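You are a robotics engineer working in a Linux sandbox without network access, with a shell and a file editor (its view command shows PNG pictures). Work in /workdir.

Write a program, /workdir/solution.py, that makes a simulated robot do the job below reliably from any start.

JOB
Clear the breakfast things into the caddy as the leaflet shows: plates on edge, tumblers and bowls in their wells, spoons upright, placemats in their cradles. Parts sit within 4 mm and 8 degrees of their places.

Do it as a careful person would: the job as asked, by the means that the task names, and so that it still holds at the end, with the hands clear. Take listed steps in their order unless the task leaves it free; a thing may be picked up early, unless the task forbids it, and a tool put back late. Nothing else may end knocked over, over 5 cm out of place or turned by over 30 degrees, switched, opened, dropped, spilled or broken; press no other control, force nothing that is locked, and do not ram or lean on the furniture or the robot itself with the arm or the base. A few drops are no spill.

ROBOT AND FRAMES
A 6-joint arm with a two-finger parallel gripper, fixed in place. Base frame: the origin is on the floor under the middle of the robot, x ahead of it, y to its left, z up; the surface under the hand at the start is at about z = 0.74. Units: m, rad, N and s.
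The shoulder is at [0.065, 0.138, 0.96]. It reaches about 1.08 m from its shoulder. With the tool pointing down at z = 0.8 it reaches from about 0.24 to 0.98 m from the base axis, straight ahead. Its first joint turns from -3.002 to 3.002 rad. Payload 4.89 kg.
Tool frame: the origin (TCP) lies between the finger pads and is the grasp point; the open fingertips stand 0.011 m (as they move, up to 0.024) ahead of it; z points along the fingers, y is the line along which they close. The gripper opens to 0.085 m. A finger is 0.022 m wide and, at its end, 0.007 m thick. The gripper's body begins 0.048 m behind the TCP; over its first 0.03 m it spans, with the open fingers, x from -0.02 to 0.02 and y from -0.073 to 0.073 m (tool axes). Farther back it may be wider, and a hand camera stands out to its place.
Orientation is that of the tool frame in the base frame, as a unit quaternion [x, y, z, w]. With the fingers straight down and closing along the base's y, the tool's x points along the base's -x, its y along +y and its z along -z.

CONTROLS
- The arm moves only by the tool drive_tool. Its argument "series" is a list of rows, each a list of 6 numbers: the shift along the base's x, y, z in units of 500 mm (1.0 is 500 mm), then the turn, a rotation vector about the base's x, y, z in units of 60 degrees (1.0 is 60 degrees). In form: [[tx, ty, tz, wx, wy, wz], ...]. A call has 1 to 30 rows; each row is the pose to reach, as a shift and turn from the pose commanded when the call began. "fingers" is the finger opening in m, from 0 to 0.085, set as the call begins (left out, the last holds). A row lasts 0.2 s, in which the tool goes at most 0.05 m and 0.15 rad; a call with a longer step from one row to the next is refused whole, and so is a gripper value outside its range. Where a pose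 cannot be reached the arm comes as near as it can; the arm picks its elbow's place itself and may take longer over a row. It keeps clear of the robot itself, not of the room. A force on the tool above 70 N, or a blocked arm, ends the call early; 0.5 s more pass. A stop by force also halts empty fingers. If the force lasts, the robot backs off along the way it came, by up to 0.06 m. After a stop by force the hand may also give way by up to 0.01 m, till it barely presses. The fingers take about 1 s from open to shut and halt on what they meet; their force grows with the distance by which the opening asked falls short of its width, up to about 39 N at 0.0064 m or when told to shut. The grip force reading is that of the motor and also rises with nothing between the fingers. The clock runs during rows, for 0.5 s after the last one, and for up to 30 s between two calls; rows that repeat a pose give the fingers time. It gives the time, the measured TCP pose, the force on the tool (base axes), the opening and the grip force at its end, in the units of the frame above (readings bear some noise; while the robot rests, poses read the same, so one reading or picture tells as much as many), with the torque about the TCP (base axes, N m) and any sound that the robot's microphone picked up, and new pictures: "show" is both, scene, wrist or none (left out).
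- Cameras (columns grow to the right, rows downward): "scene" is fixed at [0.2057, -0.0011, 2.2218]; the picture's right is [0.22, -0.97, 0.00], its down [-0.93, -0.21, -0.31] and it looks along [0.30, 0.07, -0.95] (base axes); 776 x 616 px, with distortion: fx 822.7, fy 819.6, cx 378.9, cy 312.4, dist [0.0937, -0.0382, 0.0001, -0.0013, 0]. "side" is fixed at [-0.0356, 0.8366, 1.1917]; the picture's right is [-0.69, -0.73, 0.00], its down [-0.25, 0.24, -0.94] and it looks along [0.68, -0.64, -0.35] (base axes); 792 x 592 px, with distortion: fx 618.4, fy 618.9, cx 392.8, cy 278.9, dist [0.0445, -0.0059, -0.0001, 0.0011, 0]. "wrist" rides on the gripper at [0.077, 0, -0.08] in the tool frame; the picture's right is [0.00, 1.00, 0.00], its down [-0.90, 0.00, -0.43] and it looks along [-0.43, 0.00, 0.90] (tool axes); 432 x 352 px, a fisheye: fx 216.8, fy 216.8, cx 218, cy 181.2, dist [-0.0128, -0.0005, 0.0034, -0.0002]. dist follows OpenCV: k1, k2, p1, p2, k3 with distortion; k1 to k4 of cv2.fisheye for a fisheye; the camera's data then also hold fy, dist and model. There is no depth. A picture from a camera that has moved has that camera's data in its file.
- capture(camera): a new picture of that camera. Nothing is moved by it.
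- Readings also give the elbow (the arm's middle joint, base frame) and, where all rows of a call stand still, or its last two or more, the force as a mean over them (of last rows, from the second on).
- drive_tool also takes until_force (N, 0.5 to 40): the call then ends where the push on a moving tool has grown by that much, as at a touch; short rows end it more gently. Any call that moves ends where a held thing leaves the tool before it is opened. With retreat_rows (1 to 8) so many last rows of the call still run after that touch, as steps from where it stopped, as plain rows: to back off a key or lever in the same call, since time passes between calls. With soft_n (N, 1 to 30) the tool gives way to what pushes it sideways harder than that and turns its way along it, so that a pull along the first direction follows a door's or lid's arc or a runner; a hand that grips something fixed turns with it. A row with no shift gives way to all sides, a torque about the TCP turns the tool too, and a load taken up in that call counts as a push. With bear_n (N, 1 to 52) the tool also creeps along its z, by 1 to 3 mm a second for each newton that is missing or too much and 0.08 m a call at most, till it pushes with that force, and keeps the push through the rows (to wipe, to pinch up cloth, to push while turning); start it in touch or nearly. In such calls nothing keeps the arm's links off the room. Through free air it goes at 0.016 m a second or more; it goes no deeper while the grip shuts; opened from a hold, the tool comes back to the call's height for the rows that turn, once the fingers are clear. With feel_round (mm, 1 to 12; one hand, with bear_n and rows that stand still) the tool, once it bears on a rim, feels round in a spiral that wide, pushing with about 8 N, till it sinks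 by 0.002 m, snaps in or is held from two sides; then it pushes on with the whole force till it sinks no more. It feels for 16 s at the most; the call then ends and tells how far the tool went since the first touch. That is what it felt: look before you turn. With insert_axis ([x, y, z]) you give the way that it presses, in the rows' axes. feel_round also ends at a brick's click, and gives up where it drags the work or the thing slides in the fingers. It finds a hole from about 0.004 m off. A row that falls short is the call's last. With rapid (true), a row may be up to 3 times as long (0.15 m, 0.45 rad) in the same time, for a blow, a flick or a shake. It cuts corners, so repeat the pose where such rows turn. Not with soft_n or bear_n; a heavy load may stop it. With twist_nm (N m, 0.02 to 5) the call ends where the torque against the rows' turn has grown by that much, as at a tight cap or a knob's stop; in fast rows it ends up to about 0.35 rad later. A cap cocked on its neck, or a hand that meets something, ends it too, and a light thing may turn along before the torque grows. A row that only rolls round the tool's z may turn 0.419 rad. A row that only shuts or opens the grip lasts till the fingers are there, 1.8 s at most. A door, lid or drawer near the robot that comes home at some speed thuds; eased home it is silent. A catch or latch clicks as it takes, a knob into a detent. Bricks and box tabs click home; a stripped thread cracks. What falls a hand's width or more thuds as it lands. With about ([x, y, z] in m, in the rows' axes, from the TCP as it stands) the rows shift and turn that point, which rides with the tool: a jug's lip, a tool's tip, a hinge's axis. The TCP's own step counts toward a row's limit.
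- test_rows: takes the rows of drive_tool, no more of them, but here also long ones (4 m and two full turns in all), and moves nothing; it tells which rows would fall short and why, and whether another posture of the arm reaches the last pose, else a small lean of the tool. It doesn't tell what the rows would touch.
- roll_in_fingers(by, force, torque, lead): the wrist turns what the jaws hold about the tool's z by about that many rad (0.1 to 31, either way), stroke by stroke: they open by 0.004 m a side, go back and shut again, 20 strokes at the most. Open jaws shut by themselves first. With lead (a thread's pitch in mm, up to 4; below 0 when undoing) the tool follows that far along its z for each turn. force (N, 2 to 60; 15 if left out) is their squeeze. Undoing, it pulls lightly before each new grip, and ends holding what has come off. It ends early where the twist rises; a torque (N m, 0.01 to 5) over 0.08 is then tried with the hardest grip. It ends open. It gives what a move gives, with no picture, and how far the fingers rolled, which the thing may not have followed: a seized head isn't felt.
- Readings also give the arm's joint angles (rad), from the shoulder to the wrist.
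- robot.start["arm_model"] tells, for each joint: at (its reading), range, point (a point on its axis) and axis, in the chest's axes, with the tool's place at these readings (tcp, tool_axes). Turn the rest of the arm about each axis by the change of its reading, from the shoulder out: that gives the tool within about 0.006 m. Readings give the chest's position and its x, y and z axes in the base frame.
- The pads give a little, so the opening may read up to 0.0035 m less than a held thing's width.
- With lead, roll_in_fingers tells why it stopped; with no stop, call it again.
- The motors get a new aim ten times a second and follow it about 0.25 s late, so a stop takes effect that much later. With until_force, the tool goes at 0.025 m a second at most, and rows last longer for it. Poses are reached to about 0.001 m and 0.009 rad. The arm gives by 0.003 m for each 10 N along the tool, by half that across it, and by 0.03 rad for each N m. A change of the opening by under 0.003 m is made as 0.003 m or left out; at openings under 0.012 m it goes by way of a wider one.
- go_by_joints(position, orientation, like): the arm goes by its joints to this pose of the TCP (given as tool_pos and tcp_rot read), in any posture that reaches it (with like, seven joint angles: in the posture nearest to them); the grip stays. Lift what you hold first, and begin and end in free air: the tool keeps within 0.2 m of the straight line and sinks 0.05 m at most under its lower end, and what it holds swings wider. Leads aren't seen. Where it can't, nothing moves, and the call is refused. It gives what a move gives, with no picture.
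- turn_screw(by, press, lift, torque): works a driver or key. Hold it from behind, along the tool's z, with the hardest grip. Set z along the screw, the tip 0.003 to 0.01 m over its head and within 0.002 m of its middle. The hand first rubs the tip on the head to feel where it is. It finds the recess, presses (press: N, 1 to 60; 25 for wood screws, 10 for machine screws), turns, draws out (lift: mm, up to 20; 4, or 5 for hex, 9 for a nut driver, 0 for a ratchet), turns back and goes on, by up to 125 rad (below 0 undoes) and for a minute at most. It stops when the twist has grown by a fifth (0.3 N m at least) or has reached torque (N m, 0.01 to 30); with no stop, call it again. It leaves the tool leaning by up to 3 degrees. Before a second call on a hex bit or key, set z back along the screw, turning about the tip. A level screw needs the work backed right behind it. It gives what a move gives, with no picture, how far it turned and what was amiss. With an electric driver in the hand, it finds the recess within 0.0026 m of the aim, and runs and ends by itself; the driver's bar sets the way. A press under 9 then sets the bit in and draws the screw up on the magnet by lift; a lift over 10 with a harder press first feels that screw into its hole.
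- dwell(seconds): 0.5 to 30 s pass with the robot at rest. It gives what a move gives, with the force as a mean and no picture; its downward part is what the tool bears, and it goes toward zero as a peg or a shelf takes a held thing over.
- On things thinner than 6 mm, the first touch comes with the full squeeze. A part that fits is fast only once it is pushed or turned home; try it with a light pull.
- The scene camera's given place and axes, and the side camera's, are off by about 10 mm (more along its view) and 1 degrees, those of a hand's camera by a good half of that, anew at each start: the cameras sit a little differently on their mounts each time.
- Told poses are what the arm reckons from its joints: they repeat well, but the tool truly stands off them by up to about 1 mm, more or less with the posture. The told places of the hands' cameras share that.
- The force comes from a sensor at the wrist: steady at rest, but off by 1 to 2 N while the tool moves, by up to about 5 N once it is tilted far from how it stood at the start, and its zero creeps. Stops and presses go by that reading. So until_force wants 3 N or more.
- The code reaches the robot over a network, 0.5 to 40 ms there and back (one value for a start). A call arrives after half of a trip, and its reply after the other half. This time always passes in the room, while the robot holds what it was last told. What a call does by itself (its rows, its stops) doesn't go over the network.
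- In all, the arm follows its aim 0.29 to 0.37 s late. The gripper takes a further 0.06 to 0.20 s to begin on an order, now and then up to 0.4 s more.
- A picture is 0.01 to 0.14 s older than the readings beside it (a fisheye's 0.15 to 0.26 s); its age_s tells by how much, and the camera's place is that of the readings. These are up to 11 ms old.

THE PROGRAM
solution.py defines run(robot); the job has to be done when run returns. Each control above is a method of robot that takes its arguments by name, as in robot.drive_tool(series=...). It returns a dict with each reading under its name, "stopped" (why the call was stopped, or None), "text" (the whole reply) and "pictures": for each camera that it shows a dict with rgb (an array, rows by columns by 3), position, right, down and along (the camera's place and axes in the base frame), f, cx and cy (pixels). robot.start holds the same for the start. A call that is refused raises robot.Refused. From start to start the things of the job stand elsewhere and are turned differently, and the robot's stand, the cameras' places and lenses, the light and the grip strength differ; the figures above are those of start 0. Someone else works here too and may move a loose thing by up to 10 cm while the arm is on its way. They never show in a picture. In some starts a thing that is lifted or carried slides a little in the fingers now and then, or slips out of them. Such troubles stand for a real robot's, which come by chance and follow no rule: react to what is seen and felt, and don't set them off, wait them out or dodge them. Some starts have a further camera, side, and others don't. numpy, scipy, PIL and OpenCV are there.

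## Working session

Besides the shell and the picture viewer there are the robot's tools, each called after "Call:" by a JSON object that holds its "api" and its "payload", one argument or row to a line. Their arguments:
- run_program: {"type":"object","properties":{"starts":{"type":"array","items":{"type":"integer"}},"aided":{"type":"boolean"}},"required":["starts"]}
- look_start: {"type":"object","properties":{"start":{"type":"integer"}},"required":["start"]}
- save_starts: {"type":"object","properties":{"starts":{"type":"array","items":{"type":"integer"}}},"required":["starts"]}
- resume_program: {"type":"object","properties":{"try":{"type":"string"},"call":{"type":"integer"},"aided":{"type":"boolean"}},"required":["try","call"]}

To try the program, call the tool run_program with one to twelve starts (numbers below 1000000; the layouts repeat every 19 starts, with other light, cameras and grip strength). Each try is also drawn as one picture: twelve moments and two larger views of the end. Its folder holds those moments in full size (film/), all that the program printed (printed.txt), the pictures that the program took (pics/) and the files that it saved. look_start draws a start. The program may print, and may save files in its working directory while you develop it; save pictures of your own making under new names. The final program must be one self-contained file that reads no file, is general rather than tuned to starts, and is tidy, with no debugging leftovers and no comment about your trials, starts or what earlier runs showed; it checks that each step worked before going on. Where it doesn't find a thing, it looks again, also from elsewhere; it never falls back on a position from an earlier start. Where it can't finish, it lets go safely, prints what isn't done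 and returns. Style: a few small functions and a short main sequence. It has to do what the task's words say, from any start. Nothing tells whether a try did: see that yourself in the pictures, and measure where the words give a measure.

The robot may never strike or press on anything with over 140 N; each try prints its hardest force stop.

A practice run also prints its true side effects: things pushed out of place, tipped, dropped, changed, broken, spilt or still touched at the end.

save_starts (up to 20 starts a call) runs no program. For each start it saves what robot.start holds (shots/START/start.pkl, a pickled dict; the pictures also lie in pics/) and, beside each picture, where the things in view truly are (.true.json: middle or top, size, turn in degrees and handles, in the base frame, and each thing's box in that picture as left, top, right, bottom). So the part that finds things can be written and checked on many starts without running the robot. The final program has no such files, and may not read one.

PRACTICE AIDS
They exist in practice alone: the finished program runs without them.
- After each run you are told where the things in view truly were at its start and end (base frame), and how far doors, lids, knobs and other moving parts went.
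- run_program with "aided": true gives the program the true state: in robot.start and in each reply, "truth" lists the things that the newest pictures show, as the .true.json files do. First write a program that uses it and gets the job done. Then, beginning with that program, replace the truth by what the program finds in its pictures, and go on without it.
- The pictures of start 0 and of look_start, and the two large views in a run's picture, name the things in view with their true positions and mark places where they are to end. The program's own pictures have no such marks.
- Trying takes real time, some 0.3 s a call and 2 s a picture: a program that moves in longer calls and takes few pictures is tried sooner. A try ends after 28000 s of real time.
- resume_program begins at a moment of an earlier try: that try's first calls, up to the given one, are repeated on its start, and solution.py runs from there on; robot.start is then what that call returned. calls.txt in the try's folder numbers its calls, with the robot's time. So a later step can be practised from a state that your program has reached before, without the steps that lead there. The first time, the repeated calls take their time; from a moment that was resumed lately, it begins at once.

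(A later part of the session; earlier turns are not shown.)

```bash
cd /workdir; cat dev/p2_shapes.py dev/p3_vision.py
```

```text
# ---------------------------------------------------------------- the things' shapes
# A thing's origin is its middle and its z axis is its long or round axis. The caddy's origin is on
# the table, with x to the right and y to the back as in the leaflet's view from above.
# An outline is a table of rows: point, outward normal, tint. The tint weighs the logarithms
# of red, green and blue so that their sum is higher inside the outline than outside.

STEEL, RED, WOOD = np.array([-0.7, 0, 1.0]), np.array([1.0, -1, 0]), np.array([0, 1.3, -0.3])
CANE, PAPER = np.array([1.5, 0, -0.5]), np.array([0, 0, 1.0])
LYING = turn(Y * 90 * DEG)


def line(start, end, normal, tint, step=0.005):
    count = max(2, int(norm(np.subtract(end, start)) / step))
    points = np.linspace(start, end, 2 * count + 1)[1::2]
    return np.hstack([points, np.tile([*normal, *tint], (count, 1))])


def oblong(x0, x1, y0, y1, z, tint, step=0.005):
    corners = [(x0, y0, z), (x1, y0, z), (x1, y1, z), (x0, y1, z), (x0, y0, z)]
    return np.vstack([line(a, b, n, tint, step) for a, b, n in zip(corners, corners[1:], (-Y, X, Y, -X))])


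def oval(x, y, z, radii, tint, count=48):
    angles = np.arange(count) * 2 * np.pi / count
    rays, radii = np.c_[np.cos(angles), np.sin(angles), 0 * angles], np.r_[radii * np.ones(2), 1]
    return np.hstack([rays * radii + (x, y, z), unit(rays / radii), np.tile(tint, (count, 1))])


def turned(spin, *parts):
    """The parts of an outline, joined and turned."""
    rows = np.vstack(parts)
    return np.hstack([apply(spin, rows[:, :3]), apply(spin, rows[:, 3:6]), rows[:, 6:]])


def block(x0, x1, y0, y1, z0, z1, rounding=0.0):
    """A solid: middle, half sizes, and the radius of its corners round z."""
    return [(x0 + x1) / 2, (y0 + y1) / 2, (z0 + z1) / 2, (x1 - x0) / 2, (y1 - y0) / 2, (z1 - z0) / 2, rounding]


def drum(radius, z0, z1):
    return block(-radius, radius, -radius, radius, z0, z1, radius)


WELLS_X, HOLES_X, HOLES_Y = (0.0575, 0.1363), (-0.1245, -0.0445), 0.0071
CADDY_BLOCKS = [(-0.18, 0.18, -0.132, 0.132, 0, 0.01), (0.015, 0.1792, -0.0256, 0.1305, 0, 0.034),
                (-0.15, -0.02, -0.0096, 0.0244, 0, 0.05), (-0.1565, -0.1455, -0.131, -0.028, 0, 0.034),
                (0.1458, 0.1568, -0.131, -0.028, 0, 0.034)]
CADDY_BLOCKS += [(x - 0.0097, x + 0.0097, *ys, 0, 0.03) for x in (-0.1, 0.1003)
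                 for ys in ((-0.1312, -0.1256), (-0.0857, -0.0739), (-0.0337, -0.028))]
RACK = (-0.18, 0.01, 0.0545, 0.126, 0, 0.088)

OUTLINES = {
    "caddy": np.vstack([oblong(*b[:4], b[5], WOOD) for b in CADDY_BLOCKS]
                       + [oval(x, y, 0.034, r, -WOOD) for x in WELLS_X for y, r in ((0.094, 0.0261), (0.016, 0.0342))]
                       + [oval(x, HOLES_Y, 0.05, 0.0074, -WOOD, 16) for x in HOLES_X]),
    "leaflet": np.vstack([line((-0.21, -0.095, 0), (0.21, -0.095, 0), -Y, PAPER, 0.01)]
                         + [line((0.21 * s, 0.6 * z - 0.11, z), (0.21 * s, 0.6 * z - 0.08, z), X * s, PAPER, 0.003)
                            for s in (-1, 1) for z in (0.02, 0.05, 0.085)]),
    "plate": oval(0, 0, 0.0095, 0.09, STEEL, 96),
    "tumbler": oval(0, 0, 0.042, 0.029, STEEL),
    "bowl": oval(0, 0, 0.0185, 0.037, STEEL),
    "spoon": turned(inv(LYING), oblong(-0.0725, 0.0115, -0.006, 0.006, 0, RED, 0.002),
                    oval(0.0515, 0, 0, (0.021, 0.0135), STEEL, 32)),
    "placemat": turned(inv(LYING), *[line((-0.125, 0.0175 * s, 0), (0.125, 0.0175 * s, 0), Y * s, CANE) for s in (-1, 1)],
                       *[line((x * s, -0.007, 0.017), (x * s, 0.007, 0.017), X * s * side, -STEEL, 0.0015)
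                         for s in (-1, 1) for x, side in ((0.005, -1), (0.126, 1))]),
    "toppled": turned(inv(LYING), *[line((-0.04, 0.022 * s, 0), (0.04, 0.027 * s, 0), Y * s, STEEL, 0.004) for s in (-1, 1)],
                      *[line((x, -0.012, 0.02), (x, 0.012, 0.02), X * np.sign(x), STEEL, 0.003) for x in (-0.0425, 0.0425)]),
}
SLENDER = ("spoon", "placemat", "toppled")
SOLIDS = {
    "caddy": [block(*b) for b in CADDY_BLOCKS + [RACK]],
    "leaflet": [block(-0.215, 0.215, -0.1 + 0.6 * z, 0.1, z, z + 0.03) for z in np.arange(0, 0.26, 0.03)],
    "plate": [drum(0.09, -0.01, 0.01)],
    "tumbler": [drum(0.029, -0.0425, 0.0425)],
    "bowl": [drum(0.037, -0.019, 0.019)],
    "spoon": [drum(0.006, -0.0725, 0.03), block(-0.004, 0.004, -0.0135, 0.0135, 0.03, 0.0725)],
    "placemat": [drum(0.0175, -0.14, 0.14)],
}
RESTING = {"caddy": shift(), "leaflet": shift(), "plate": shift(z=0.01), "tumbler": shift(z=0.0425),
           "bowl": shift(z=0.019), "spoon": shift(z=0.006) @ LYING, "placemat": shift(z=0.0175) @ LYING,
           "toppled": shift(z=0.0265) @ turn(Y * 86.5 * DEG)}


class Thing:
    def __init__(self, kind, pose):
        self.kind, self.pose = kind, pose

    @property
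    def aspect(self):
        """The name of the outline that it shows."""
        return "toppled" if self.kind == "tumbler" and self.pose[2, 2] < 0.6 else self.kind

    def surface(self):
        """Points that span its solids."""
        points = []
        for *middle, x, y, z, rounding in SOLIDS[self.kind]:
            ring = oval(0, 0, 0, x, Z, 4 + int(200 * x)) if rounding else oblong(-x, x, -y, y, 0, Z, 0.015)
            points += [ring[:, :3] + middle + Z * level for level in np.linspace(-z, z, 2 + int(z / 0.015))]
        return apply(self.pose, np.vstack(points))


def distance(things, points):
    """How far each point is from the nearest of these things (below zero: inside one)."""
    nearest = np.full(points.shape[:-1], np.inf)
    for thing in things:
        local = np.moveaxis(apply(inv(thing.pose), points), -1, 0)
        for *middle, x, y, z, rounding in SOLIDS[thing.kind]:
            a, b, up = (np.abs(p - m) - half for p, m, half in zip(local, middle, (x - rounding, y - rounding, z)))
            nearest = np.minimum(nearest, corner(corner(a, b) - rounding, up))
    return nearest


def corner(a, b):
    """The signed distance from the quarter plane where a and b are both below zero."""
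    return np.sqrt(np.maximum(a, 0) ** 2 + np.maximum(b, 0) ** 2) + np.minimum(np.maximum(a, b), 0)


# ---------------------------------------------------------------- seeing

class View:
    """A picture of the hand camera. `mount` corrects the camera's told place."""

    def __init__(self, picture, opening, mount):
        self.lens, self.opening, self.mount = picture, opening, mount
        self.told = shift(*picture["position"])
        self.told[:3, :3] = np.column_stack([picture["right"], picture["down"], picture["along"]])
        self.rgb = cv2.GaussianBlur(picture["rgb"].astype(np.float32), (0, 0), 0.6) + 8

    @property
    def camera(self):
        return nudge(self.told, self.mount)

    def project(self, points):
        lens, local = self.lens, apply(inv(self.camera), points)
        angle = np.arctan2(norm(local[..., :2], axis=-1), local[..., 2])[..., None]
        angle = angle * np.polyval([*lens["dist"][::-1], 1], np.minimum(angle, 1.3) ** 2)
        return unit(local[..., :2]) * angle * (lens["f"], lens["fy"]) + (lens["cx"], lens["cy"])

    def shows(self, pixels):
        """Which pixels lie in the picture and off the gripper."""
        across, row = np.abs(pixels[..., 0] - self.lens["cx"]), pixels[..., 1]
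        aside = across - 930 * self.opening
        gripper = (aside > -6) & (row > 203 + 130 * self.opening + 0.5 * np.maximum(aside - 25, 0))
        inside = (across < 208) & (np.hypot(across, row - self.lens["cy"]) < 215) & (row > 4) & (row < 325)
        return inside & ~gripper

    def colours(self, pixels):
        pixels = pixels.astype(np.float32)
        return cv2.remap(self.rgb, pixels[..., 0], pixels[..., 1], cv2.INTER_CUBIC, borderMode=cv2.BORDER_REPLICATE)


def slopes(views, grid, tint):
    """The direction in which the tint rises, on a level grid of points, averaged over the views."""
    total, weights = 0, 1e-6
    for view in views:
        pixels, ray = view.project(grid), view.camera[:3, 3] - grid
        weight = (view.shows(pixels) * unit(ray)[..., 2] / (ray ** 2).sum(-1)).clip(0)[..., None]
        level = cv2.GaussianBlur(np.log(np.maximum(view.colours(pixels), 4)) @ tint, (0, 0), 1.0)
        slope = np.dstack(np.gradient(level))
        slope = np.dstack([slope, -(slope * ray[..., :2]).sum(-1) / np.maximum(ray[..., 2], 0.01)])
        total = total + weight * slope / np.maximum(norm(slope, axis=-1, keepdims=True), 0.07)
        weights = weights + weight
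    return (total / weights).astype(np.float32)


def search(views, outline, middle, reach, spins, cell):
    """The poses within reach (along x, y, z) of `middle` in which the outline matches the views
    best, with their scores."""
    border = int(norm(outline[:, :3], axis=1).max() / cell) + 2
    xs, ys, levels = (np.arange(-int(r / cell), int(r / cell) + 1) for r in reach)
    wide = [np.arange(cells[0] - border, cells[-1] + border + 1) for cells in (xs, ys)]
    grid = middle + cell * np.stack(np.meshgrid(*wide, [0], indexing="ij"), -1)[:, :, 0]
    layer = cache(lambda level, *tint: slopes(views, grid + cell * level * Z, np.array(tint)))
    best, which = np.zeros((len(xs), len(ys))), np.zeros((len(xs), len(ys), 2), int)
    for number, spin in enumerate(spins):
        rows = turned(spin, outline).astype(np.float32)
        cells = (np.round(rows[:, :3] / cell).astype(int) + (border, border, 0)).tolist()
        for level in levels:
            score = -sum(layer(level + k, *row[6:])[i:i + len(xs), j:j + len(ys)] @ row[3:6]
                         for (i, j, k), row in zip(cells, rows)) / len(rows)
            which[score > best], best = (number, level), np.maximum(best, score)
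    peaks = map(tuple, np.argwhere((best == cv2.dilate(best, np.ones((9, 9), np.uint8))) & (best > 0)))
    return [(best[i, j], shift(*middle + cell * np.array([xs[i], ys[j], which[i, j, 1]])) @ spins[which[i, j, 0]])
            for i, j in sorted(peaks, key=lambda at: -best[at])[:10]]


def edges(view, thing, reach, screens):
    """Looks across the thing's outline for its edges. Gives their points (in its own axes), the
    pixels found, the normals there, weights, and how many of the points were in sight."""
    outline, eye = OUTLINES[thing.aspect], apply(inv(thing.pose), view.camera[:3, 3])
    if thing.aspect in SLENDER:
        outline = turned(turn(Z * np.arctan2(-eye[1], -eye[0])), outline)
    points = apply(thing.pose, outline[:, :3])
    normals = outline[:, 3:6] @ thing.pose[:3, :3].T
    face = thing.pose[:3, :3] @ (unit(eye * (1, 1, 0)) if thing.aspect in SLENDER else Z)
    pixels = view.project(points)
    along = unit(view.project(points + 1e-4 * np.cross(face, normals)) - pixels)
    across = along[:, ::-1] * (1, -1)
    across *= np.sign(((view.project(points + 1e-4 * normals) - pixels) * across).sum(1))[:, None]
    sight = points[:, None] + unit(view.camera[:3, 3] - points)[:, None] * np.arange(0.004, 0.16, 0.006)[:, None]
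    visible = view.shows(pixels) & (distance(screens, sight).min(1) > -0.001)
    steps = np.arange(-reach - 1, reach + 1.01, 0.25)
    colours = np.mean([view.colours((pixels + k * along)[:, None] + steps[:, None] * across[:, None])
                       for k in (-1.5, 0, 1.5)], 0)
    level = (colours / colours.mean(1, keepdims=True) * outline[:, None, 6:]).sum(-1)
    drop, steps = level[:, :-6] - level[:, 6:], steps[4:-4]
    before, here, after = drop[:, :-2], drop[:, 1:-1], drop[:, 2:]
    strength = here * ((here >= before) & (here > after)) * np.exp(-0.5 * (steps / reach) ** 2)
    at = np.arange(len(points)), strength.argmax(1)
    offset = steps[at[1]] + 0.125 * (before - after)[at] / np.minimum((before - 2 * here + after)[at], -1e-6)
    good = visible & (strength[at] > 0.06)
    found = pixels + offset[:, None] * across
    return outline[good, :3], found[good], across[good], np.minimum(strength[at][good] / 0.25, 1), visible.sum()


def fit(views, thing, leeway, screens=(), frame=None, reaches=(6, 4, 2.5, 2)):
    """Draws the thing's outline onto the edges in the views. `leeway` is how far it may plausibly
    shift and turn, in the frame (the base's axes at its middle, if none is given); six further
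    numbers let the camera's mount be fitted too. Gives the fitted thing, with `share` (how much of
    its visible outline matches) and `sight` (how many whole outlines' worth was visible)."""
    frame = shift(*thing.pose[:3, 3]) if frame is None else frame
    mount, leeway = views[0].mount, np.array(leeway) + 1e-9
    x = np.r_[np.zeros(6), mount][:len(leeway)] / leeway

    def moved(x):
        mount[:len(x) - 6] = (x * leeway)[6:]
        return Thing(thing.kind, nudge(frame, x * leeway) @ inv(frame) @ thing.pose)

    def misses(x):
        pose = moved(x).pose
        return np.concatenate([((view.project(apply(pose, points)) - pixels) * normals).sum(1)
                               for view, (points, pixels, normals, *_) in zip(views, found)])

    for reach in reaches:
        found = [edges(view, moved(x), reach, screens) for view in views]
        weights = np.concatenate([f[3] for f in found])
        for _ in range(3):
            miss = misses(x)
            slope = np.array([misses(x + step) - miss for step in 1e-3 * np.eye(len(x))]) / 1e-3
            trust = slope * weights ** 2 / (1 + (miss / (reach / 4)) ** 2)
            x = x - np.linalg.solve(trust @ slope.T + np.eye(len(x)), trust @ miss + x)
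    fitted, whole = moved(x), len(OUTLINES[thing.aspect])
    fitted.sight = sum(f[-1] for f in found) / whole
    fitted.share = weights[np.abs(misses(x)) < 1.6].sum() / whole / max(fitted.sight, 0.25)
    return fitted


FLAT, ASKEW = (0.01, 0.01, 0.0004, 0, 0, 0.1), (0.01, 0.01, 0.01, 0.1, 0.1, 0.1)
YAWS = {"caddy": range(0, 360, 3), "leaflet": range(-130, -49, 3), "spoon": range(0, 360, 5),
        "placemat": range(0, 180, 3), "toppled": range(0, 360, 10)}
TILTS = {"plate": range(0, 91, 10), "tumbler": range(0, 46, 15), "toppled": range(60, 106, 15),
         "bowl": range(0, 76, 15), "spoon": range(30, 151, 12), "placemat": range(69, 91, 7)}


def sparse(aspect, count):
    return OUTLINES[aspect][::max(1, len(OUTLINES[aspect]) // count)]


def search_table(views, aspect):
    """Poses in which a thing may rest on the table."""
    rest = shift(0.75, 0.05, TABLE) @ RESTING[aspect]
    spins = [turn(Z * yaw * DEG) @ turn(rotvec(rest)) for yaw in YAWS.get(aspect, [0])]
    large = aspect in ("caddy", "leaflet")
    return search(views, sparse(aspect, 160 if large else 40), rest[:3, 3], (0.48, 0.8, 0), spins, 0.004 if large else 0.003)


def search_askew(views, aspect, near):
    """Poses in which a thing may lie near a point, tilted or on top of something."""
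    step = 8 if aspect in ("spoon", "placemat") else 12
    spins = [turn(Z * yaw * DEG) @ turn(Y * tilt * DEG) for tilt in TILTS[aspect]
             for yaw in np.linspace(0, 360, 1 + int(360 / step * np.sin(tilt * DEG)), endpoint=False)]
    return search(views, sparse(aspect, 24), np.r_[near[:2], TABLE + 0.06], (0.17, 0.17, 0.05), spins, 0.004)
```

```bash
cd /workdir; cat dev/p4_hand.py dev/p5_plan.py
```

```text
# ---------------------------------------------------------------- moving

class Setback(Exception):
    """A step did not work."""


def between(start, end, shares, pivot=np.eye(4)):
    """Poses on the way from start to end. The pivot (tool axes) goes straight, and the turn about
    the vertical goes the way round that the wrist allows."""
    swing = (posture(end)[0] - posture(start)[0])[[0, 3]].sum()
    rest = rotvec(turn(-Z * swing) @ end @ inv(start))
    a, b = start @ pivot, end @ pivot
    facing = shift(*-a[:3, 3]) @ a
    return [shift(*(a + t * (b - a))[:3, 3]) @ turn(Z * swing * t) @ turn(rest * t) @ facing @ inv(pivot) for t in shares]


def within_reach(tool):
    """The pose, drawn in toward the shoulder if it lies a little too far out."""
    inward = unit((SHOULDER - tool[:3, 3]) * (1, 1, 0))
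    nearer = (shift(*inward * d) @ tool for d in np.arange(0, 0.09, 0.01))
    return next((pose for pose in nearer if posture(pose)[2] > -0.002), tool)


def route(start, end, opening, things, load):
    """A low way from start to end that keeps the arm and its load clear of the things."""
    pivot = np.eye(4) if load is None else load.pose @ shift(*SOLIDS[load.kind][0][:3])
    cargo = np.zeros((0, 3)) if load is None else apply(load.pose, surface(load.kind))
    shares, lifts = np.linspace(0, 1, 25), np.arange(0, 0.35, 0.01)
    sideways = unit(np.cross(Z, (end @ pivot - start @ pivot)[:3, 3]))
    level, ways = between(start, end, shares, pivot), []
    for bow in (0,) if load is None else (0, -0.06, 0.06, -0.12, 0.12):
        path = [within_reach(shift(*sideways * bow * np.sin(np.pi * t)) @ pose) for t, pose in zip(shares, level)]
        gaps = np.array([clearance(pose, opening, things, cargo, lifts) for pose in path])
        wanted = np.minimum(np.minimum(gaps[0, 0] + 0.15 * shares, gaps[-1, 0] + 0.15 * (1 - shares)), 0.022)
        rise = np.array([lifts[gap >= want - 0.002].min(initial=1) for gap, want in zip(gaps, np.maximum(wanted, 0))])
        rise = np.max([rise, np.r_[rise[1:], 0], np.r_[0, rise[:-1]]], 0)
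        rise = np.minimum(np.maximum.accumulate(rise), np.maximum.accumulate(rise[::-1])[::-1])
        path = [within_reach(shift(z=up) @ pose) for up, pose in zip(rise, path)]
        if min(posture(pose)[2] for pose in path) > -0.015:
            ways.append((rise.mean() + 0.5 * rise.max() + 0.2 * abs(bow), path))
    if not ways:
        raise Setback("no clear way for the arm")
    return min(ways, key=lambda way: way[0])[1] + [end]


def surface(kind):
    """Points that span a thing's solids."""
    points = []
    for *middle, x, y, z, rounding in SOLIDS[kind]:
        rim = oval(0, 0, 0, x, Z, 20) if rounding else oblong(-x, x, -y, y, 0, Z, 0.015)
        points += [rim[:, :3] + middle + Z * h for h in (-z, 0, z)]
    return np.vstack(points)


class Hand:
    def __init__(self, robot):
        self.robot, self.mount = robot, np.zeros(6)
        self.note(robot.start)

    def note(self, reply):
        self.pose = shift(*reply["tool_pos"]) @ turn(Rotation.from_quat(reply["tcp_rot"]).as_rotvec())
        self.opening, self.stopped = reply["width"], reply["stopped"]

    def follow(self, path, pace=0.035, **options):
        """Goes through the poses, at most `pace` metres a row. Tells whether it got to the end."""
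        path = [self.pose] + path
        turns = [rotvec(b @ inv(a)) for a, b in zip(path, path[1:])]
        lengths = [max(norm((b - a)[:3, 3]), 0.3 * norm(w)) + 1e-9 for a, b, w in zip(path, path[1:], turns)]
        marks = np.r_[0, np.cumsum(lengths)]
        count = int(marks[-1] / pace) + 1
        poses = []
        for where in np.interp(np.arange(1, count + 1) / count, marks / marks[-1], np.arange(len(path))):
            i = min(int(where), len(turns) - 1)
            poses.append(turn(turns[i] * (where - i)) @ path[i])
            poses[-1][:3, 3] = (path[i] + (where - i) * (path[i + 1] - path[i]))[:3, 3]
        while poses:
            rows = [[*(pose - self.pose)[:3, 3] / 0.5, *rotvec(pose @ inv(self.pose)) / (60 * DEG)] for pose in poses[:25]]
            poses = poses[25:]
            self.note(self.robot.drive_tool(series=rows + rows[-1:], **options))
            if self.stopped:
                return False
        return True

    def move(self, goal, pace=0.02):
        if not self.follow([goal], pace):
            raise Setback(self.stopped)

    def feel(self, goal, force=5.0, pace=0.002):
        """Creeps toward the goal until something pushes back. Returns how far short it ended."""
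        self.follow([goal], pace, until_force=force)
        return norm((self.pose - goal)[:3, 3])

    def travel(self, goal, things, load=None):
        path = route(self.pose, goal, self.opening, things, load)
        if not self.follow(path, 0.04 if load is None else 0.025):
            raise Setback(self.stopped)

    def fingers(self, opening):
        self.note(self.robot.drive_tool(series=[[0.0] * 6] * 3, fingers=opening))

    def look(self):
        return View(self.robot.capture(camera="wrist")["pictures"]["wrist"], self.opening, self.mount)


# ---------------------------------------------------------------- places and grips

ORDER = ("plate", "tumbler", "bowl", "spoon", "placemat")
FLOOR = 0.0118
PLACES = {  # in the caddy's axes, in the order of filling
    "plate": [shift(-0.085, y + 0.01, FLOOR + 0.09) @ turn(X * 90 * DEG) for y in (0.1062, 0.0743)],
    "tumbler": [shift(x, 0.094, FLOOR) for x in WELLS_X],
    "bowl": [shift(x, 0.016, FLOOR) for x in WELLS_X],
    "spoon": [shift(x, HOLES_Y, FLOOR + 0.0725) @ turn(-Y * 90 * DEG) for x in HOLES_X],
    "placemat": [shift(0, y, FLOOR + 0.0175) for y in (-0.0538, -0.1057)],
}
HOVER = {"plate": 0.09, "tumbler": 0.036, "bowl": 0.036, "spoon": 0.052, "placemat": 0.04}
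OPENING = {"plate": 0.014, "tumbler": 0.078, "bowl": 0.085, "spoon": 0.02, "placemat": 0.055}
RELEASE = {"plate": 0.014, "tumbler": 0.068, "bowl": 0.083, "spoon": 0.022, "placemat": 0.043}
HELD_WIDTH = {"plate": 0.002, "tumbler": 0.057, "bowl": 0.073, "spoon": 0.012, "placemat": 0.035}


def spins(axis, degrees):
    return [turn(axis * d * DEG) for d in degrees]


ANY, BOTH = range(0, 360, 15), (0, 180)
PICK_SPINS = {"plate": spins(Z, ANY), "tumbler": spins(Z, ANY), "bowl": spins(Z, ANY),
              "spoon": spins(Z, [0]), "placemat": spins(Z, BOTH)}
PUT_SPINS = {**PICK_SPINS, "plate": spins(Z, [0]), "spoon": spins(X, ANY)}


def slanted(lean, roll=0):
    return DOWN @ turn(X * roll * DEG) @ turn(Y * lean * DEG)


def grips(kind):
    """The tool poses, in a thing's own axes, in which it may be held, each with its drawback."""
    tip = fingertips(HELD_WIDTH[kind])
    if kind == "plate":  # pinched by its flared wall
        wall = shift(0, 0.0888, 0.02) @ turn(-X * 22 * DEG) @ DOWN @ shift(z=0.014 - tip)
        return [(wall @ flip, 0) for flip in spins(Z, BOTH)]
    if kind == "tumbler":
        return [(shift(z=0.075) @ slanted(-lean), lean) for lean in (0, 15, 30)]
    if kind == "bowl":
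        return [(shift(z=0.038 - 0.0002 * lean) @ slanted(-lean) @ shift(z=0.015 - tip - 0.0004 * lean), lean) for lean in (0, 12, 24)]
    if kind == "spoon":  # slanted, so that the handle stands out toward the camera
        return [(shift(-0.004, 0, -0.005) @ slanted(40) @ shift(0.011, 0, -tip), 0)]
    return [(slanted(-lean) @ shift(z=0.011 - tip), lean) for lean in (0, 15, 30)]


def shifting_grips():
    """Grips in which a spoon can be fetched from afar, to be laid down nearer."""
    holds = []
    for lean in (0, -20, 20, -40, 40):
        for roll in (0, -10, 10, -20, 20):
            for flip in spins(Z, BOTH):
                tool = shift(-0.02) @ slanted(lean, roll) @ flip
                tips = [(x, y, fingertips(0.02)) for x in (-0.011, 0.011) for y in (-0.017, 0.017)]
                holds.append((backed(tool, (-0.0055 - apply(tool, tips)[:, 2].min()) / -tool[2, 2]), abs(lean) / 2 + 3 * abs(roll)))
    return holds


def merit(tool, opening, things):
    """How good a tool pose is; below zero it is out of reach or touches something."""
    angles, _, spare = posture(tool)
    if spare < 0:
        return spare - 1
    gap = clearance(tool, opening, things)
    return gap - 0.001 if gap < 0.001 else min(gap, 0.02) + 0.4 * min(spare, 0.04) + 0.0005 * (np.pi - abs(angles[3]))


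def backed(tool, by=0.07):
    return tool @ shift(z=-by)


def access(tool, opening, things):
    """How good a tool pose is, together with the straight approach to it."""
    return min(merit(backed(tool, by), opening, things) for by in (0, 0.07))


def choose(thing, goals, holds, others):
    """The best way to take the thing and set it down: its spin, the grip and one of the goals."""
    kind, options = thing.kind, []
    for grip, drawback in holds:
        takes = [(access(thing.pose @ spin @ grip, OPENING[kind], others), spin) for spin in PICK_SPINS[kind]]
        takes = [take for take in takes if take[0] > 0]
        for goal in goals if takes else []:
            put = min(merit(shift(z=up) @ backed(goal @ grip, by), RELEASE[kind], others)
                      for up, by in ((0.005, 0), (0, 0.03), (HOVER[kind], 0)))
            options += [(put + take - 0.0002 * drawback - 0.003 * norm(rotvec(goal @ inv(thing.pose @ spin))), spin, grip, goal)
                        for take, spin in takes if put > 0]
    return max(options, key=lambda option: option[0])[1:] if options else None


def free_spots(spoon, area, now, later):
    """Nearby poses on the table that are free now, and from which the spoon can be stood up later."""
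    middles = [(x, y) for x in np.arange(0.3, 1, 0.03) for y in np.arange(-0.6, 0.7, 0.03)
               if cv2.pointPolygonTest(area, (x, y), True) > 0.06]
    spots, body = [], surface("spoon")
    for middle in sorted(middles, key=lambda middle: norm(middle - spoon.pose[:2, 3])):
        poses = (shift(*middle, TABLE + RESTING_HEIGHT["spoon"]) @ spin for spin in spins(Z, range(0, 360, 20)))
        spots += [pose for pose in poses if distance(now, apply(pose, body)).min() > 0.015
                  and access(pose @ grips("spoon")[0][0], OPENING["spoon"], later) > 0.028]
        if len(spots) > 20:
            break
    return spots
```

```bash
cd /workdir; cat dev/p6_job.py dev/harness.py dev/ld.py
```

```text
# ---------------------------------------------------------------- the job

def aimed_at(point, yaw, tilt=0, away=0.27):
    """A tool pose whose camera has the point in the free part of its picture."""
    facing = turn(Z * (np.arctan2(point[1], point[0]) + yaw * DEG)) @ turn(-Y * tilt * DEG) @ DOWN
    return shift(*point) @ facing @ shift(-0.077, 0, 0.08) @ shift(*away * np.array([0.35, 0, -0.937]))


def survey(hand, things=()):
    hand.fingers(0.085)
    views = []
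    for bearing, radius in ((-38, 0.55), (4, 0.5), (46, 0.55), (36, 0.83), (4, 0.83), (-30, 0.83)):
        hand.travel(turn(Z * bearing * DEG) @ shift(radius, 0, 1.1) @ DOWN, things)
        views.append(hand.look())
    return views


def find_caddy(hand, views, leaflet):
    caddy = Thing("caddy", search(views, "caddy", (0.7, 0.05), (0.35, 0.45), cell=0.004)[0][1])
    close = []
    for yaw, tilt in ((-160, 0), (-80, 0), (0, 20), (100, 0)):
        hand.travel(within_reach(aimed_at(caddy.pose[:3, 3] + 0.03 * Z, yaw, tilt)), [leaflet])
        close.append(hand.look())
    for seen, reaches in ((views, (4, 3)), (views + close, (8, 6, 4)), (views + close, (3, 2, 1.5))):
        caddy.pose, share = fit(seen, "caddy", caddy.pose, ON_TABLE, [caddy], reaches, (0.006,) * 3 + (0.012,) * 3)
    return caddy


def find_things(views, known):
    things = []
    for kind in ("plate", "placemat", "bowl", "spoon", "tumbler"):
        for score, pose in search(views, kind, (0.75, 0.05), (0.45, 0.78)):
            if sum(t.kind == kind for t in things) < 2 and distance(known + things, apply(pose, surface(kind))).min() > -0.004:
                things.append(Thing(kind, fit(views, kind, pose, ON_TABLE, reaches=(3, 2))[0]))
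    return things


def find_again(hand, thing, others):
    hand.fingers(0.085)
    views = []
    for yaw, tilt in ((-150, 0), (-50, 10), (60, 10)):
        goal = within_reach(aimed_at(thing.pose[:3, 3] * (1, 1, 0) + TABLE * Z, yaw, tilt, 0.33))
        if merit(goal, 0.085, others) > 0:
            hand.travel(goal, others)
            views.append(hand.look())
    for score, pose in search(views, thing.kind, thing.pose[:2, 3], (0.25, 0.25)):
        if distance(others, apply(pose, surface(thing.kind))).min() > -0.004:
            thing.pose, share = fit(views, thing.kind, pose, ON_TABLE, others, reaches=(3, 2))
            print("  found again", len(views), round(score, 2), round(share, 2), thing.pose[:3, 3].round(3))
            return


IN_HAND = {"plate": (0.004, 0.004, 0.004, 0.05, 0.05, 0), "tumbler": (0.004, 0.004, 0.004, 0.05, 0.05, 0),
           "bowl": (0.004, 0.004, 0.004, 0.05, 0.05, 0), "spoon": (0.004, 0.001, 0.001, 0, 0.03, 0.01),
           "placemat": (0.004, 0.001, 0.001, 0, 0.03, 0.01)}


def transfer(hand, thing, plan, others):
    kind = thing.kind
    take, grip, put = plan
    hand.fingers(OPENING[kind])
    hand.travel(backed(thing.pose @ take @ grip), others + [thing])
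    pose, share = fit([hand.look()], kind, thing.pose, ON_TABLE, others)
    moved = norm((pose - thing.pose)[:3, 3])
    print("  seen", round(share, 2), "moved", round(moved * 1000, 1))
    if share < 0.45 or moved > 0.008:
        raise Setback("moved")
    thing.pose = pose
    grasp = thing.pose @ take @ grip
    hand.move(backed(grasp, 0.04))
    short = hand.feel(grasp, 6, 0.004)
    if short > 0.005:
        hand.move(backed(grasp))
        raise Setback("fingers landed on something")
    hand.fingers(0)
    print("  grasp short", round(short * 1000, 1), "width", hand.opening)
    load = Thing(kind, inv(hand.pose) @ thing.pose @ take)

    def held(tag):
        pose, share = fit([hand.look()], kind, hand.pose @ load.pose, IN_HAND[kind], reaches=(10, 6, 4, 2.5, 2))
        off = inv(hand.pose @ load.pose) @ pose
        print("  held", tag, round(share, 2), (off[:3, 3] * 1000).round(1), (rotvec(off) / DEG).round(1), hand.opening)
        if abs(hand.opening - HELD_WIDTH[kind]) > 0.004 or hand.opening < 0.001:
            thing.pose = hand.pose @ load.pose
            raise Setback("not held")
        return inv(hand.pose) @ pose

    held("table")
    try:
        hand.move(shift(z=0.025) @ hand.pose, 0.008)
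        held("lifted")
        hand.travel(shift(z=HOVER[kind]) @ put @ inv(load.pose), others, load)
        load.pose = held("hover")
        goal = put @ inv(load.pose)
        hand.move(shift(z=HOVER[kind]) @ goal)
    except Setback:
        thing.pose = hand.pose @ load.pose
        raise
    held("hover2")
    short = hand.feel(shift(z=-0.002) @ goal)
    print("  put short", round(short * 1000, 1), hand.stopped)
    if short > 0.012:
        held("blocked")
        hand.note(hand.robot.drive_tool(series=[[0.0] * 6] * 3, bear_n=8, feel_round=6, insert_axis=[0, 0, -1]))
        print("  felt round", ((hand.pose - goal)[:3, 3] * 1000).round(1))
    held("seated")
    hand.fingers(RELEASE[kind])
    hand.move(backed(hand.pose, 0.03 if kind == "plate" else 0.045), 0.008)
    thing.pose = put
    hand.look()


def twist(hand, spoon, place, others):
    options = []
    for flip in spins(Z, BOTH):
        grip = shift(0.066) @ turn(-Y * 90 * DEG) @ turn(Z * 90 * DEG) @ flip
        for spin in spins(X, BOTH):
            start, end = spoon.pose @ grip, place @ spin @ grip
            worst = min(merit(p, 0.022, others) for p in between(start, end, np.linspace(0, 1, 7)))
            options.append((worst - 0.003 * norm(rotvec(end @ inv(start))), start, end))
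    worst, start, end = max(options, key=lambda o: o[0])
    print("  twist", round(worst, 4), round(norm(rotvec(end @ inv(start))) / DEG))
    hand.fingers(0.026)
    hand.travel(backed(start, 0.05), others + [spoon])
    hand.look()
    print("  short", hand.feel(start, 4, 0.004))
    hand.fingers(0.003)
    print("  pinch", hand.opening)
    hand.look()
    hand.move(end, 0.03)
    hand.look()
    print("  pinch", hand.opening)
    hand.fingers(0.02)
    hand.move(backed(end, 0.05), 0.01)
    hand.look()
    spoon.pose = place


def lay_ready(hand, spoon, area, now, later):
    plan = choose(spoon, free_spots(spoon, area, now, later), shifting_grips(), now)
    if plan is None:
        raise Setback("no grip to shift")
    print("  shift to", plan[2][:3, 3].round(3))
    transfer(hand, spoon, plan, now)


def stow(hand, thing, place, others, area):
    kind = thing.kind
    goals = [place @ s for s in PUT_SPINS[kind]]
    plan = choose(thing, goals, grips(kind), others)
    if plan is None and kind == "spoon":
        lay_ready(hand, thing, area, others, others)
        plan = choose(thing, goals, grips(kind), others)
    if plan is None:
        raise Setback("no grip")
    transfer(hand, thing, plan, others)
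    if kind == "spoon":
        twist(hand, thing, place, others)


def run(robot):
    hand = Hand(robot)
    views = survey(hand)
    leaflet = Thing("leaflet", search(views, "leaflet", (0.95, 0.0), (0.3, 0.5))[0][1])
    caddy = find_caddy(hand, views, leaflet)
    things = find_things(views, [caddy, leaflet])
    area = cv2.convexHull(np.vstack([apply(t.pose, surface(t.kind))[:, :2] for t in things + [caddy, leaflet]]).astype(np.float32))
    later = [caddy, leaflet] + [Thing(k, caddy.pose @ p) for k in ORDER[:3] for p in PLACES[k]] + [t for t in things if t.kind == "placemat"]
    for spoon in [t for t in things if t.kind == "spoon"]:
        if max(merit(spoon.pose @ grip, OPENING["spoon"], later) for grip, _ in shifting_grips()) < 0.01:
            print("early shift")
            try:
                lay_ready(hand, spoon, area, [caddy, leaflet] + [t for t in things if t is not spoon], later)
            except Setback as why:
                print("  SETBACK", why)
    for kind in ORDER:
        for place, thing in zip(PLACES[kind], [t for t in things if t.kind == kind]):
            print(kind, thing.pose[:3, 3].round(3))
            others = [caddy, leaflet] + [t for t in things if t is not thing]
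            for attempt in range(3):
                try:
                    stow(hand, thing, caddy.pose @ place, others, area)
                    break
                except Setback as why:
                    print("  SETBACK", why)
                    hand.look()
                    try:
                        hand.fingers(OPENING[kind])
                        hand.move(shift(z=0.08) @ hand.pose)
                        find_again(hand, thing, others)
                    except Setback as why:
                        print("  SETBACK 2", why)
    hand.travel(aimed_at(caddy.pose[:3, 3] + 0.1 * Z, 0), things + [caddy, leaflet])
    hand.look()


# ======== development harness
import pickle as _pk, traceback as _tb
_run = run
class _Proxy:
    def __init__(s, robot): s._r = robot; s.start = robot.start; s.Refused = robot.Refused; s.log = []; s.n = 0; s.last = robot.start
    def __getattr__(s, name):
        f = getattr(s._r, name)
        def call(**k):
            s.n += 1
            r = f(**k)
            if name == 'capture':
                s.log.append(dict(n=s.n, pic=r['pictures'][k['camera']], tool_pos=s.last['tool_pos'], tcp_rot=s.last['tcp_rot'], width=s.last['width'], truth=r.get('truth'), mount=_H[-1].mount.copy() if _H else None))
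                print('    [pic %d call %d]' % (len(s.log) - 1, s.n))
            elif 'tool_pos' in r:
                s.last = r
                extra = [l for l in r['text'].split('\n') if l.split(':')[0] not in ('time_s', 'tool_pos', 'tcp_rot', 'force', 'mean force', 'wrist_torque', 'width', 'grasp_force', 'joint angles', 'elbow', "joints allow a turn about the tool's z of", 'chest position', 'chest axes')]
                if extra: print('    [call %d] %s F=%s w=%s' % (s.n, ' | '.join(extra), r['force'], r['width']))
            return r
        return call
_H = []
_init = Hand.__init__
def _init2(self, robot): _init(self, robot); _H.append(self)
Hand.__init__ = _init2
def run(robot):
    np.set_printoptions(suppress=True, linewidth=200)
    p = _Proxy(robot)
    import sys, io
    out = sys.stdout; sys.stdout = open('trace.txt', 'w', buffering=1)
    try: _run(p)
    except Exception: _tb.print_exc(file=sys.stdout); print('CRASH', file=out)
    finally:
        sys.stdout = out
        _pk.dump(p.log, open('log.pkl', 'wb'))
import pickle,glob,re,time,os,json
for f in os.environ.get('PARTS','p0_geom p1_kin p2_shapes p3_vision p4_hand p5_plan p6_job').split(): exec(open(f'/workdir/dev/{f}.py').read())
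np.set_printoptions(precision=2,suppress=True,linewidth=170)
KIND={'clearing caddy':'caddy','breakfast plate':'plate','steel curry bowl':'bowl','steel tumbler':'tumbler','breakfast spoon':'spoon','rolled placemat':'placemat','leaflet':'leaflet'}
def yaw(T): return np.degrees(np.arctan2(T[1,0],T[0,0]))
def bgr(pic,k=1): return cv2.resize((255*(pic['rgb'][:,:,::-1]/255)**.75).astype(np.uint8),None,fx=k,fy=k,interpolation=cv2.INTER_CUBIC)
def draw(v,thing,k=2,im=None,col=(0,255,0)):
    if im is None: im=bgr(v.lens,k)
    for u in v.project(apply(thing.pose,OUTLINES[thing.aspect][:,:3])):
        if np.abs(u).max()<2000: cv2.circle(im,tuple(((u+.5)*k*8-4).round().astype(int)),6,col,-1,cv2.LINE_AA,3)
    return im
def mont(ims,n):
    ims=list(ims)
    while len(ims)%n: ims.append(np.zeros_like(ims[0]))
    return np.vstack([np.hstack(ims[i:i+n]) for i in range(0,len(ims),n)])
LEAF={0:(.998,.002,-85),1:(.979,-.137,-86),2:(1.003,-.209,-95),3:(1.103,-.152,-85),4:(1.057,-.067,-86),5:(.931,-.026,-86),6:(1.054,-.19,-90),7:(.941,-.077,-99),8:(.891,-.156,-93),9:(.862,-.247,-91),11:(.884,-.047,-99),12:(1.023,.01,-98),13:(1.1,-.105,-93),15:(.999,-.131,-90),17:(.945,-.053,-88),14:(.98,.014,-94),10:(.98,-.09,-88),16:(.95,-.078,-87),18:(.95,0,-93)}
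def flat(t): return Thing(KIND[t['name']],shift(*t['centre'][:2],TABLE)@turn(Z*t['yaw']*DEG)@RESTING[KIND[t['name']]])
def layout(s):
    T=[flat(t) for t in json.load(open(f'/workdir/shots/{s}/pics/000_scene.true.json'))['things'] if t['name']!='leaflet']
    return T[0],Thing('leaflet',shift(*LEAF[s][:2],TABLE)@turn(Z*LEAF[s][2]*DEG)),T[1:]
def load(run): return pickle.load(open(f'/workdir/runs/{run}/log.pkl','rb'))
def view(e,mount=None): return View(e['pic'],e['width'],e['mount'].copy() if mount is None else mount)
def tool(e): return shift(*e['tool_pos'])@turn(Rotation.from_quat(e['tcp_rot']).as_rotvec())
```

```bash
cd /workdir; ls runs; ls runs/009_start4; cat runs/009_start4/trace.txt | head -80; cat dev/sh.py dev/t5.py dev/t6.py dev/pl.py
```

```text
002_start14
003_start14
004_start0
004_start1
004_start2
004_start3
004_start4
004_start5
004_start6
004_start7
004_start8
004_start9
005_start11
005_start12
005_start13
005_start15
005_start17
006_start14
007_start14
008_start0
008_start1
008_start10
008_start14
008_start2
008_start5
009_start11
009_start12
009_start13
009_start15
009_start16
009_start17
009_start3
009_start4
009_start6
009_start7
009_start8
009_start9
calls.txt
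film
film.png
log.pkl
pics
printed.txt
solution.py
trace.txt
    [pic 0 call 3]
    [pic 1 call 5]
    [pic 2 call 7]
    [pic 3 call 9]
    [pic 4 call 11]
    [pic 5 call 13]
    [pic 6 call 15]
    [pic 7 call 17]
    [pic 8 call 19]
    [pic 9 call 21]
early shift
  shift to [0.81  0.51  0.746]
    [pic 10 call 25]
  seen 0.84 moved 0.8
    [call 28] stopped in row 3: the held thing left the tool; the commanded pose is now the measured one F=[-0.2, 0.7, 0.5] w=0.0
  grasp short 0.6 width 0.0
    [pic 11 call 29]
  held table 0.58 [ 0.4 -3.3  1.2] [0.  0.7 0.2] 0.0
  SETBACK not held
plate [ 0.624 -0.135  0.74 ]
    [pic 12 call 32]
  seen 1.0 moved 1.5
  grasp short 1.0 width 0.0032
    [pic 13 call 36]
  held table 0.98 [-0.4 -1.7 -0.7] [-0.4  0.5  0. ] 0.0032
    [pic 14 call 38]
  held lifted 0.95 [-0.7 -0.3 -2.2] [0.8 0.2 0. ] 0.0032
    [call 39] stopped in row 19: the held thing left the tool; the commanded pose is now the measured one F=[0.9, -1.0, -0.4] w=0.0
  SETBACK stopped in row 19: the held thing left the tool; the commanded pose is now the measured one
    [pic 15 call 40]
    [pic 16 call 46]
    [pic 17 call 48]
    [pic 18 call 50]
  found again 3 0.23 0.1 [0.931 0.307 0.74 ]
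  SETBACK no grip
    [pic 19 call 51]
    [pic 20 call 56]
    [pic 21 call 58]
  found again 2 0.28 0.16 [0.934 0.292 0.74 ]
    [pic 22 call 61]
  seen 0.11 moved 3.5
  SETBACK moved
    [pic 23 call 62]
    [pic 24 call 67]
    [pic 25 call 69]
  found again 2 0.28 0.09 [0.933 0.292 0.74 ]
plate [0.635 0.469 0.74 ]
    [pic 26 call 72]
  seen 0.99 moved 0.6
  grasp short 0.5 width 0.0035
    [pic 27 call 76]
  held table 1.0 [ 0.3 -0.4 -0.2] [-0.2  0.1  0. ] 0.0035
    [pic 28 call 78]
  held lifted 1.0 [ 0.6  0.2 -1.5] [ 1.1 -0.   0. ] 0.0032
    [pic 29 call 81]
  held hover 0.83 [ 0.7  1.4 -0.9] [-0.3 -0.2  0. ] 0.0032
    [pic 30 call 83]
  held hover2 0.81 [-0.2  0.3  0.1] [ 0.  -0.2  0. ] 0.0032
    [call 85] stopped in row 22: the force on the tool changed by as much as was asked; the commanded pose now lies on the row's line, as far along as the tool got F=[-0.8, -0.9, 0.3] w=0.0032
  put short 3.0 stopped in row 22: the force on the tool changed by as much as was asked; the commanded pose now lies on the row's line, as far along as the tool got
    [pic 31 call 86]
  held seated 0.42 [ 0.9  1.8 -1.9] [-0.4 -3.2 -0. ] 0.0032
    [pic 32 call 89]
tumbler [ 0.783 -0.199  0.74 ]
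    [pic 33 call 92]
  seen 1.0 moved 0.1
  grasp short 0.7 width 0.0568
    [pic 34 call 96]
  held table 0.81 [ 1.2  0.7 -0.4] [-0.1 -0.7  0. ] 0.0568
    [pic 35 call 98]
  held lifted 0.66 [1.1 2.5 0.4] [ 0.7 -1.  -0. ] 0.0568
    [pic 36 call 100]
  held hover 0.91 [ 0.7  1.4 -0.1] [ 0.1 -0.6  0. ] 0.0568
    [pic 37 call 102]
  held hover2 0.94 [ 0.5 -0.1 -0.7] [ 0.  -0.2  0. ] 0.0568
    [call 103] stopped in row 8: the force on the tool changed by as much as was asked; the commanded pose now lies on the row's line, as far along as the tool got F=[0.4, 0.0, 0.1] w=0.0568
  put short 29.6 stopped in row 8: the force on the tool changed by as much as was asked; the commanded pose now lies on the row's line, as far along as the tool got
    [pic 38 call 104]
  held blocked 0.94 [ 0.7 -0.2 -0.6] [-0.1 -0.2  0. ] 0.0568
    [call 105] the tool went since the first touch: [0.0055, 0.0019, -0.0004] F=[0.1, 2.5, 7.4] w=0.0568
exec(open('/workdir/dev/ld.py').read())
import sys
log=pickle.load(open(f'/workdir/runs/{sys.argv[1]}/log.pkl','rb'))
ims=[]
k=float(os.environ.get('K',1))
for i in map(int,sys.argv[2:]):
    im=cv2.resize((255*(log[i]['pic']['rgb'][:,:,::-1]/255)**.75).astype(np.uint8),None,fx=k,fy=k,interpolation=cv2.INTER_CUBIC)
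    cv2.putText(im,str(i),(5,20),0,.7,(0,255,255),2); ims.append(im)
cv2.imwrite('/workdir/v/a.png',mont(ims,min(len(ims),int(os.environ.get('N',3)))))
import os; os.environ['PARTS']='p0_geom p1_kin p2_shapes p3_vision'
exec(open('/workdir/dev/ld.py').read())
import sys
for run in sys.argv[1:]:
    log=load(run); s=int(run.split('start')[1])%19; caddy,leaf,things=layout(s); m=log[12]['mount']
    views=[view(e,m) for e in log[:6]]; o=run[4:]; t0=time.time()
    for kind in ('caddy','leaflet','plate','placemat','bowl','tumbler','spoon'):
        true=[t for t in things+[caddy,leaf] if t.kind==kind]; T=[];F=[(0,0)]
        for sc,p in search_table(views,kind)[:2 if kind in('caddy','leaflet') else 7]:
            err=min(norm((p-t.pose)[:2,3]) for t in true)
            if kind in('caddy','leaflet'): (T if err<.02 else F).append((sc,0)); continue
            f=fit(views,Thing(kind,p),FLAT,[t for t in things+[caddy,leaf] if norm((p-t.pose)[:2,3])>.01 or t.kind!=kind],reaches=(3,2))
            err=min(norm((f.pose-t.pose)[:2,3]) for t in true)
            (T if err<.005 else F).append((sc,f.share))
        o+=f' | {kind[:4]} '+','.join('%d/%d'%(a*100,b*100) for a,b in T[:2])+' x%d/%d'%tuple(100*np.array(max(F,key=sum)))
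    print(o,'%.0fs'%(time.time()-t0),flush=True)
import os; os.environ['PARTS']='p0_geom p1_kin p2_shapes p3_vision'
exec(open('/workdir/dev/ld.py').read())
import sys,collections
rng=np.random.default_rng(0); R=collections.defaultdict(list)
for run in sys.argv[2:]:
    log=load(run); s=int(run.split('start')[1])%19; caddy,leaf,things=layout(s)
    L=open(f'/workdir/runs/{run}/trace.txt').read().split('\n')
    for n,l in enumerate(L):
        if not l.startswith('  seen'): continue
        i=int(re.search(r'pic (\d+)',L[n-1]).group(1)); e=log[i]; v=view(e)
        on=[flat(t) for t in e['truth'] if t['centre'][2]<TABLE+RESTING[KIND[t['name']]][2,3]+.003 and KIND[t['name']] not in('caddy','leaflet')]
        placed=[]
        for t in e['truth']:
            k=KIND[t['name']]
            if k not in('caddy','leaflet') and t['centre'][2]>=TABLE+RESTING[k][2,3]+.003:
                placed.append(Thing(k,shift(*t['centre'])@turn(rotvec(caddy.pose))@{'plate':turn(X*87*DEG),'placemat':LYING}.get(k,shift())))
        for t in on+[caddy]:
            oth=[o for o in on+placed+[caddy,leaf] if o is not t or t is caddy]
            g=Thing(t.kind,shift(*rng.normal(0,.001,2))@t.pose); f=fit([v],g,FLAT,oth)
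            if f.sight>.3: R[t.kind].append((1,f.sight,f.share,norm((f.pose-t.pose)[:2,3]),norm(t.pose[:3,3]-v.camera[:3,3]),s,i))
            a=rng.uniform(0,6.3); g=Thing(t.kind,shift(*rng.uniform(.03,.1)*np.array([np.cos(a),np.sin(a)]))@t.pose)
            if t is caddy or distance(oth,g.surface()).min()>0:
                f=fit([v],g,FLAT,oth if t is not caddy else [o for o in oth if o is not t]+[g])
                if f.sight>.3: R[t.kind].append((0,f.sight,f.share,norm((f.pose-g.pose)[:2,3]),norm(t.pose[:3,3]-v.camera[:3,3]),s,i))
pickle.dump(dict(R),open(sys.argv[1],'wb'))
# true poses (caddy axes) of one kind through the pictures
exec(open('/workdir/dev/ld.py').read())
import sys
kind=sys.argv[1]
for run in sys.argv[2:]:
    log=pickle.load(open(f'/workdir/runs/{run}/log.pkl','rb'))
    tr=lambda e:(e['truth']['things'] if isinstance(e['truth'],dict) else e['truth']) or []
    c=[t for e in log for t in tr(e) if 'caddy' in t['name']][0]
    C=inv(shift(*c['centre'][:2],TABLE)@turn(Z*c['yaw']*DEG)); last={}
    o=run+': '
    for i,e in enumerate(log):
        for t in tr(e):
            if KIND[t['name']]!=kind: continue
            p=apply(C,t['centre'])*1000
            if abs(p[0])<180 and abs(p[1])<132:
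                key=int(np.argmin([norm(p[:2]-q[:2,3]*1000) for q in PLACES[kind]]))
                d=p-apply(PLACES[kind][key],SOLIDS[kind][0][:3] if kind!='spoon' else (0,0,0))*1000
                s='(%.0f %.0f %.0f t%d y%d)'%(*d,t['tilt'],(t['yaw']-c['yaw']+180)%360-180)
                if last.get(key)!=s: o+=f' {i}#{key}{s}'
                last[key]=s
    print(o)
```

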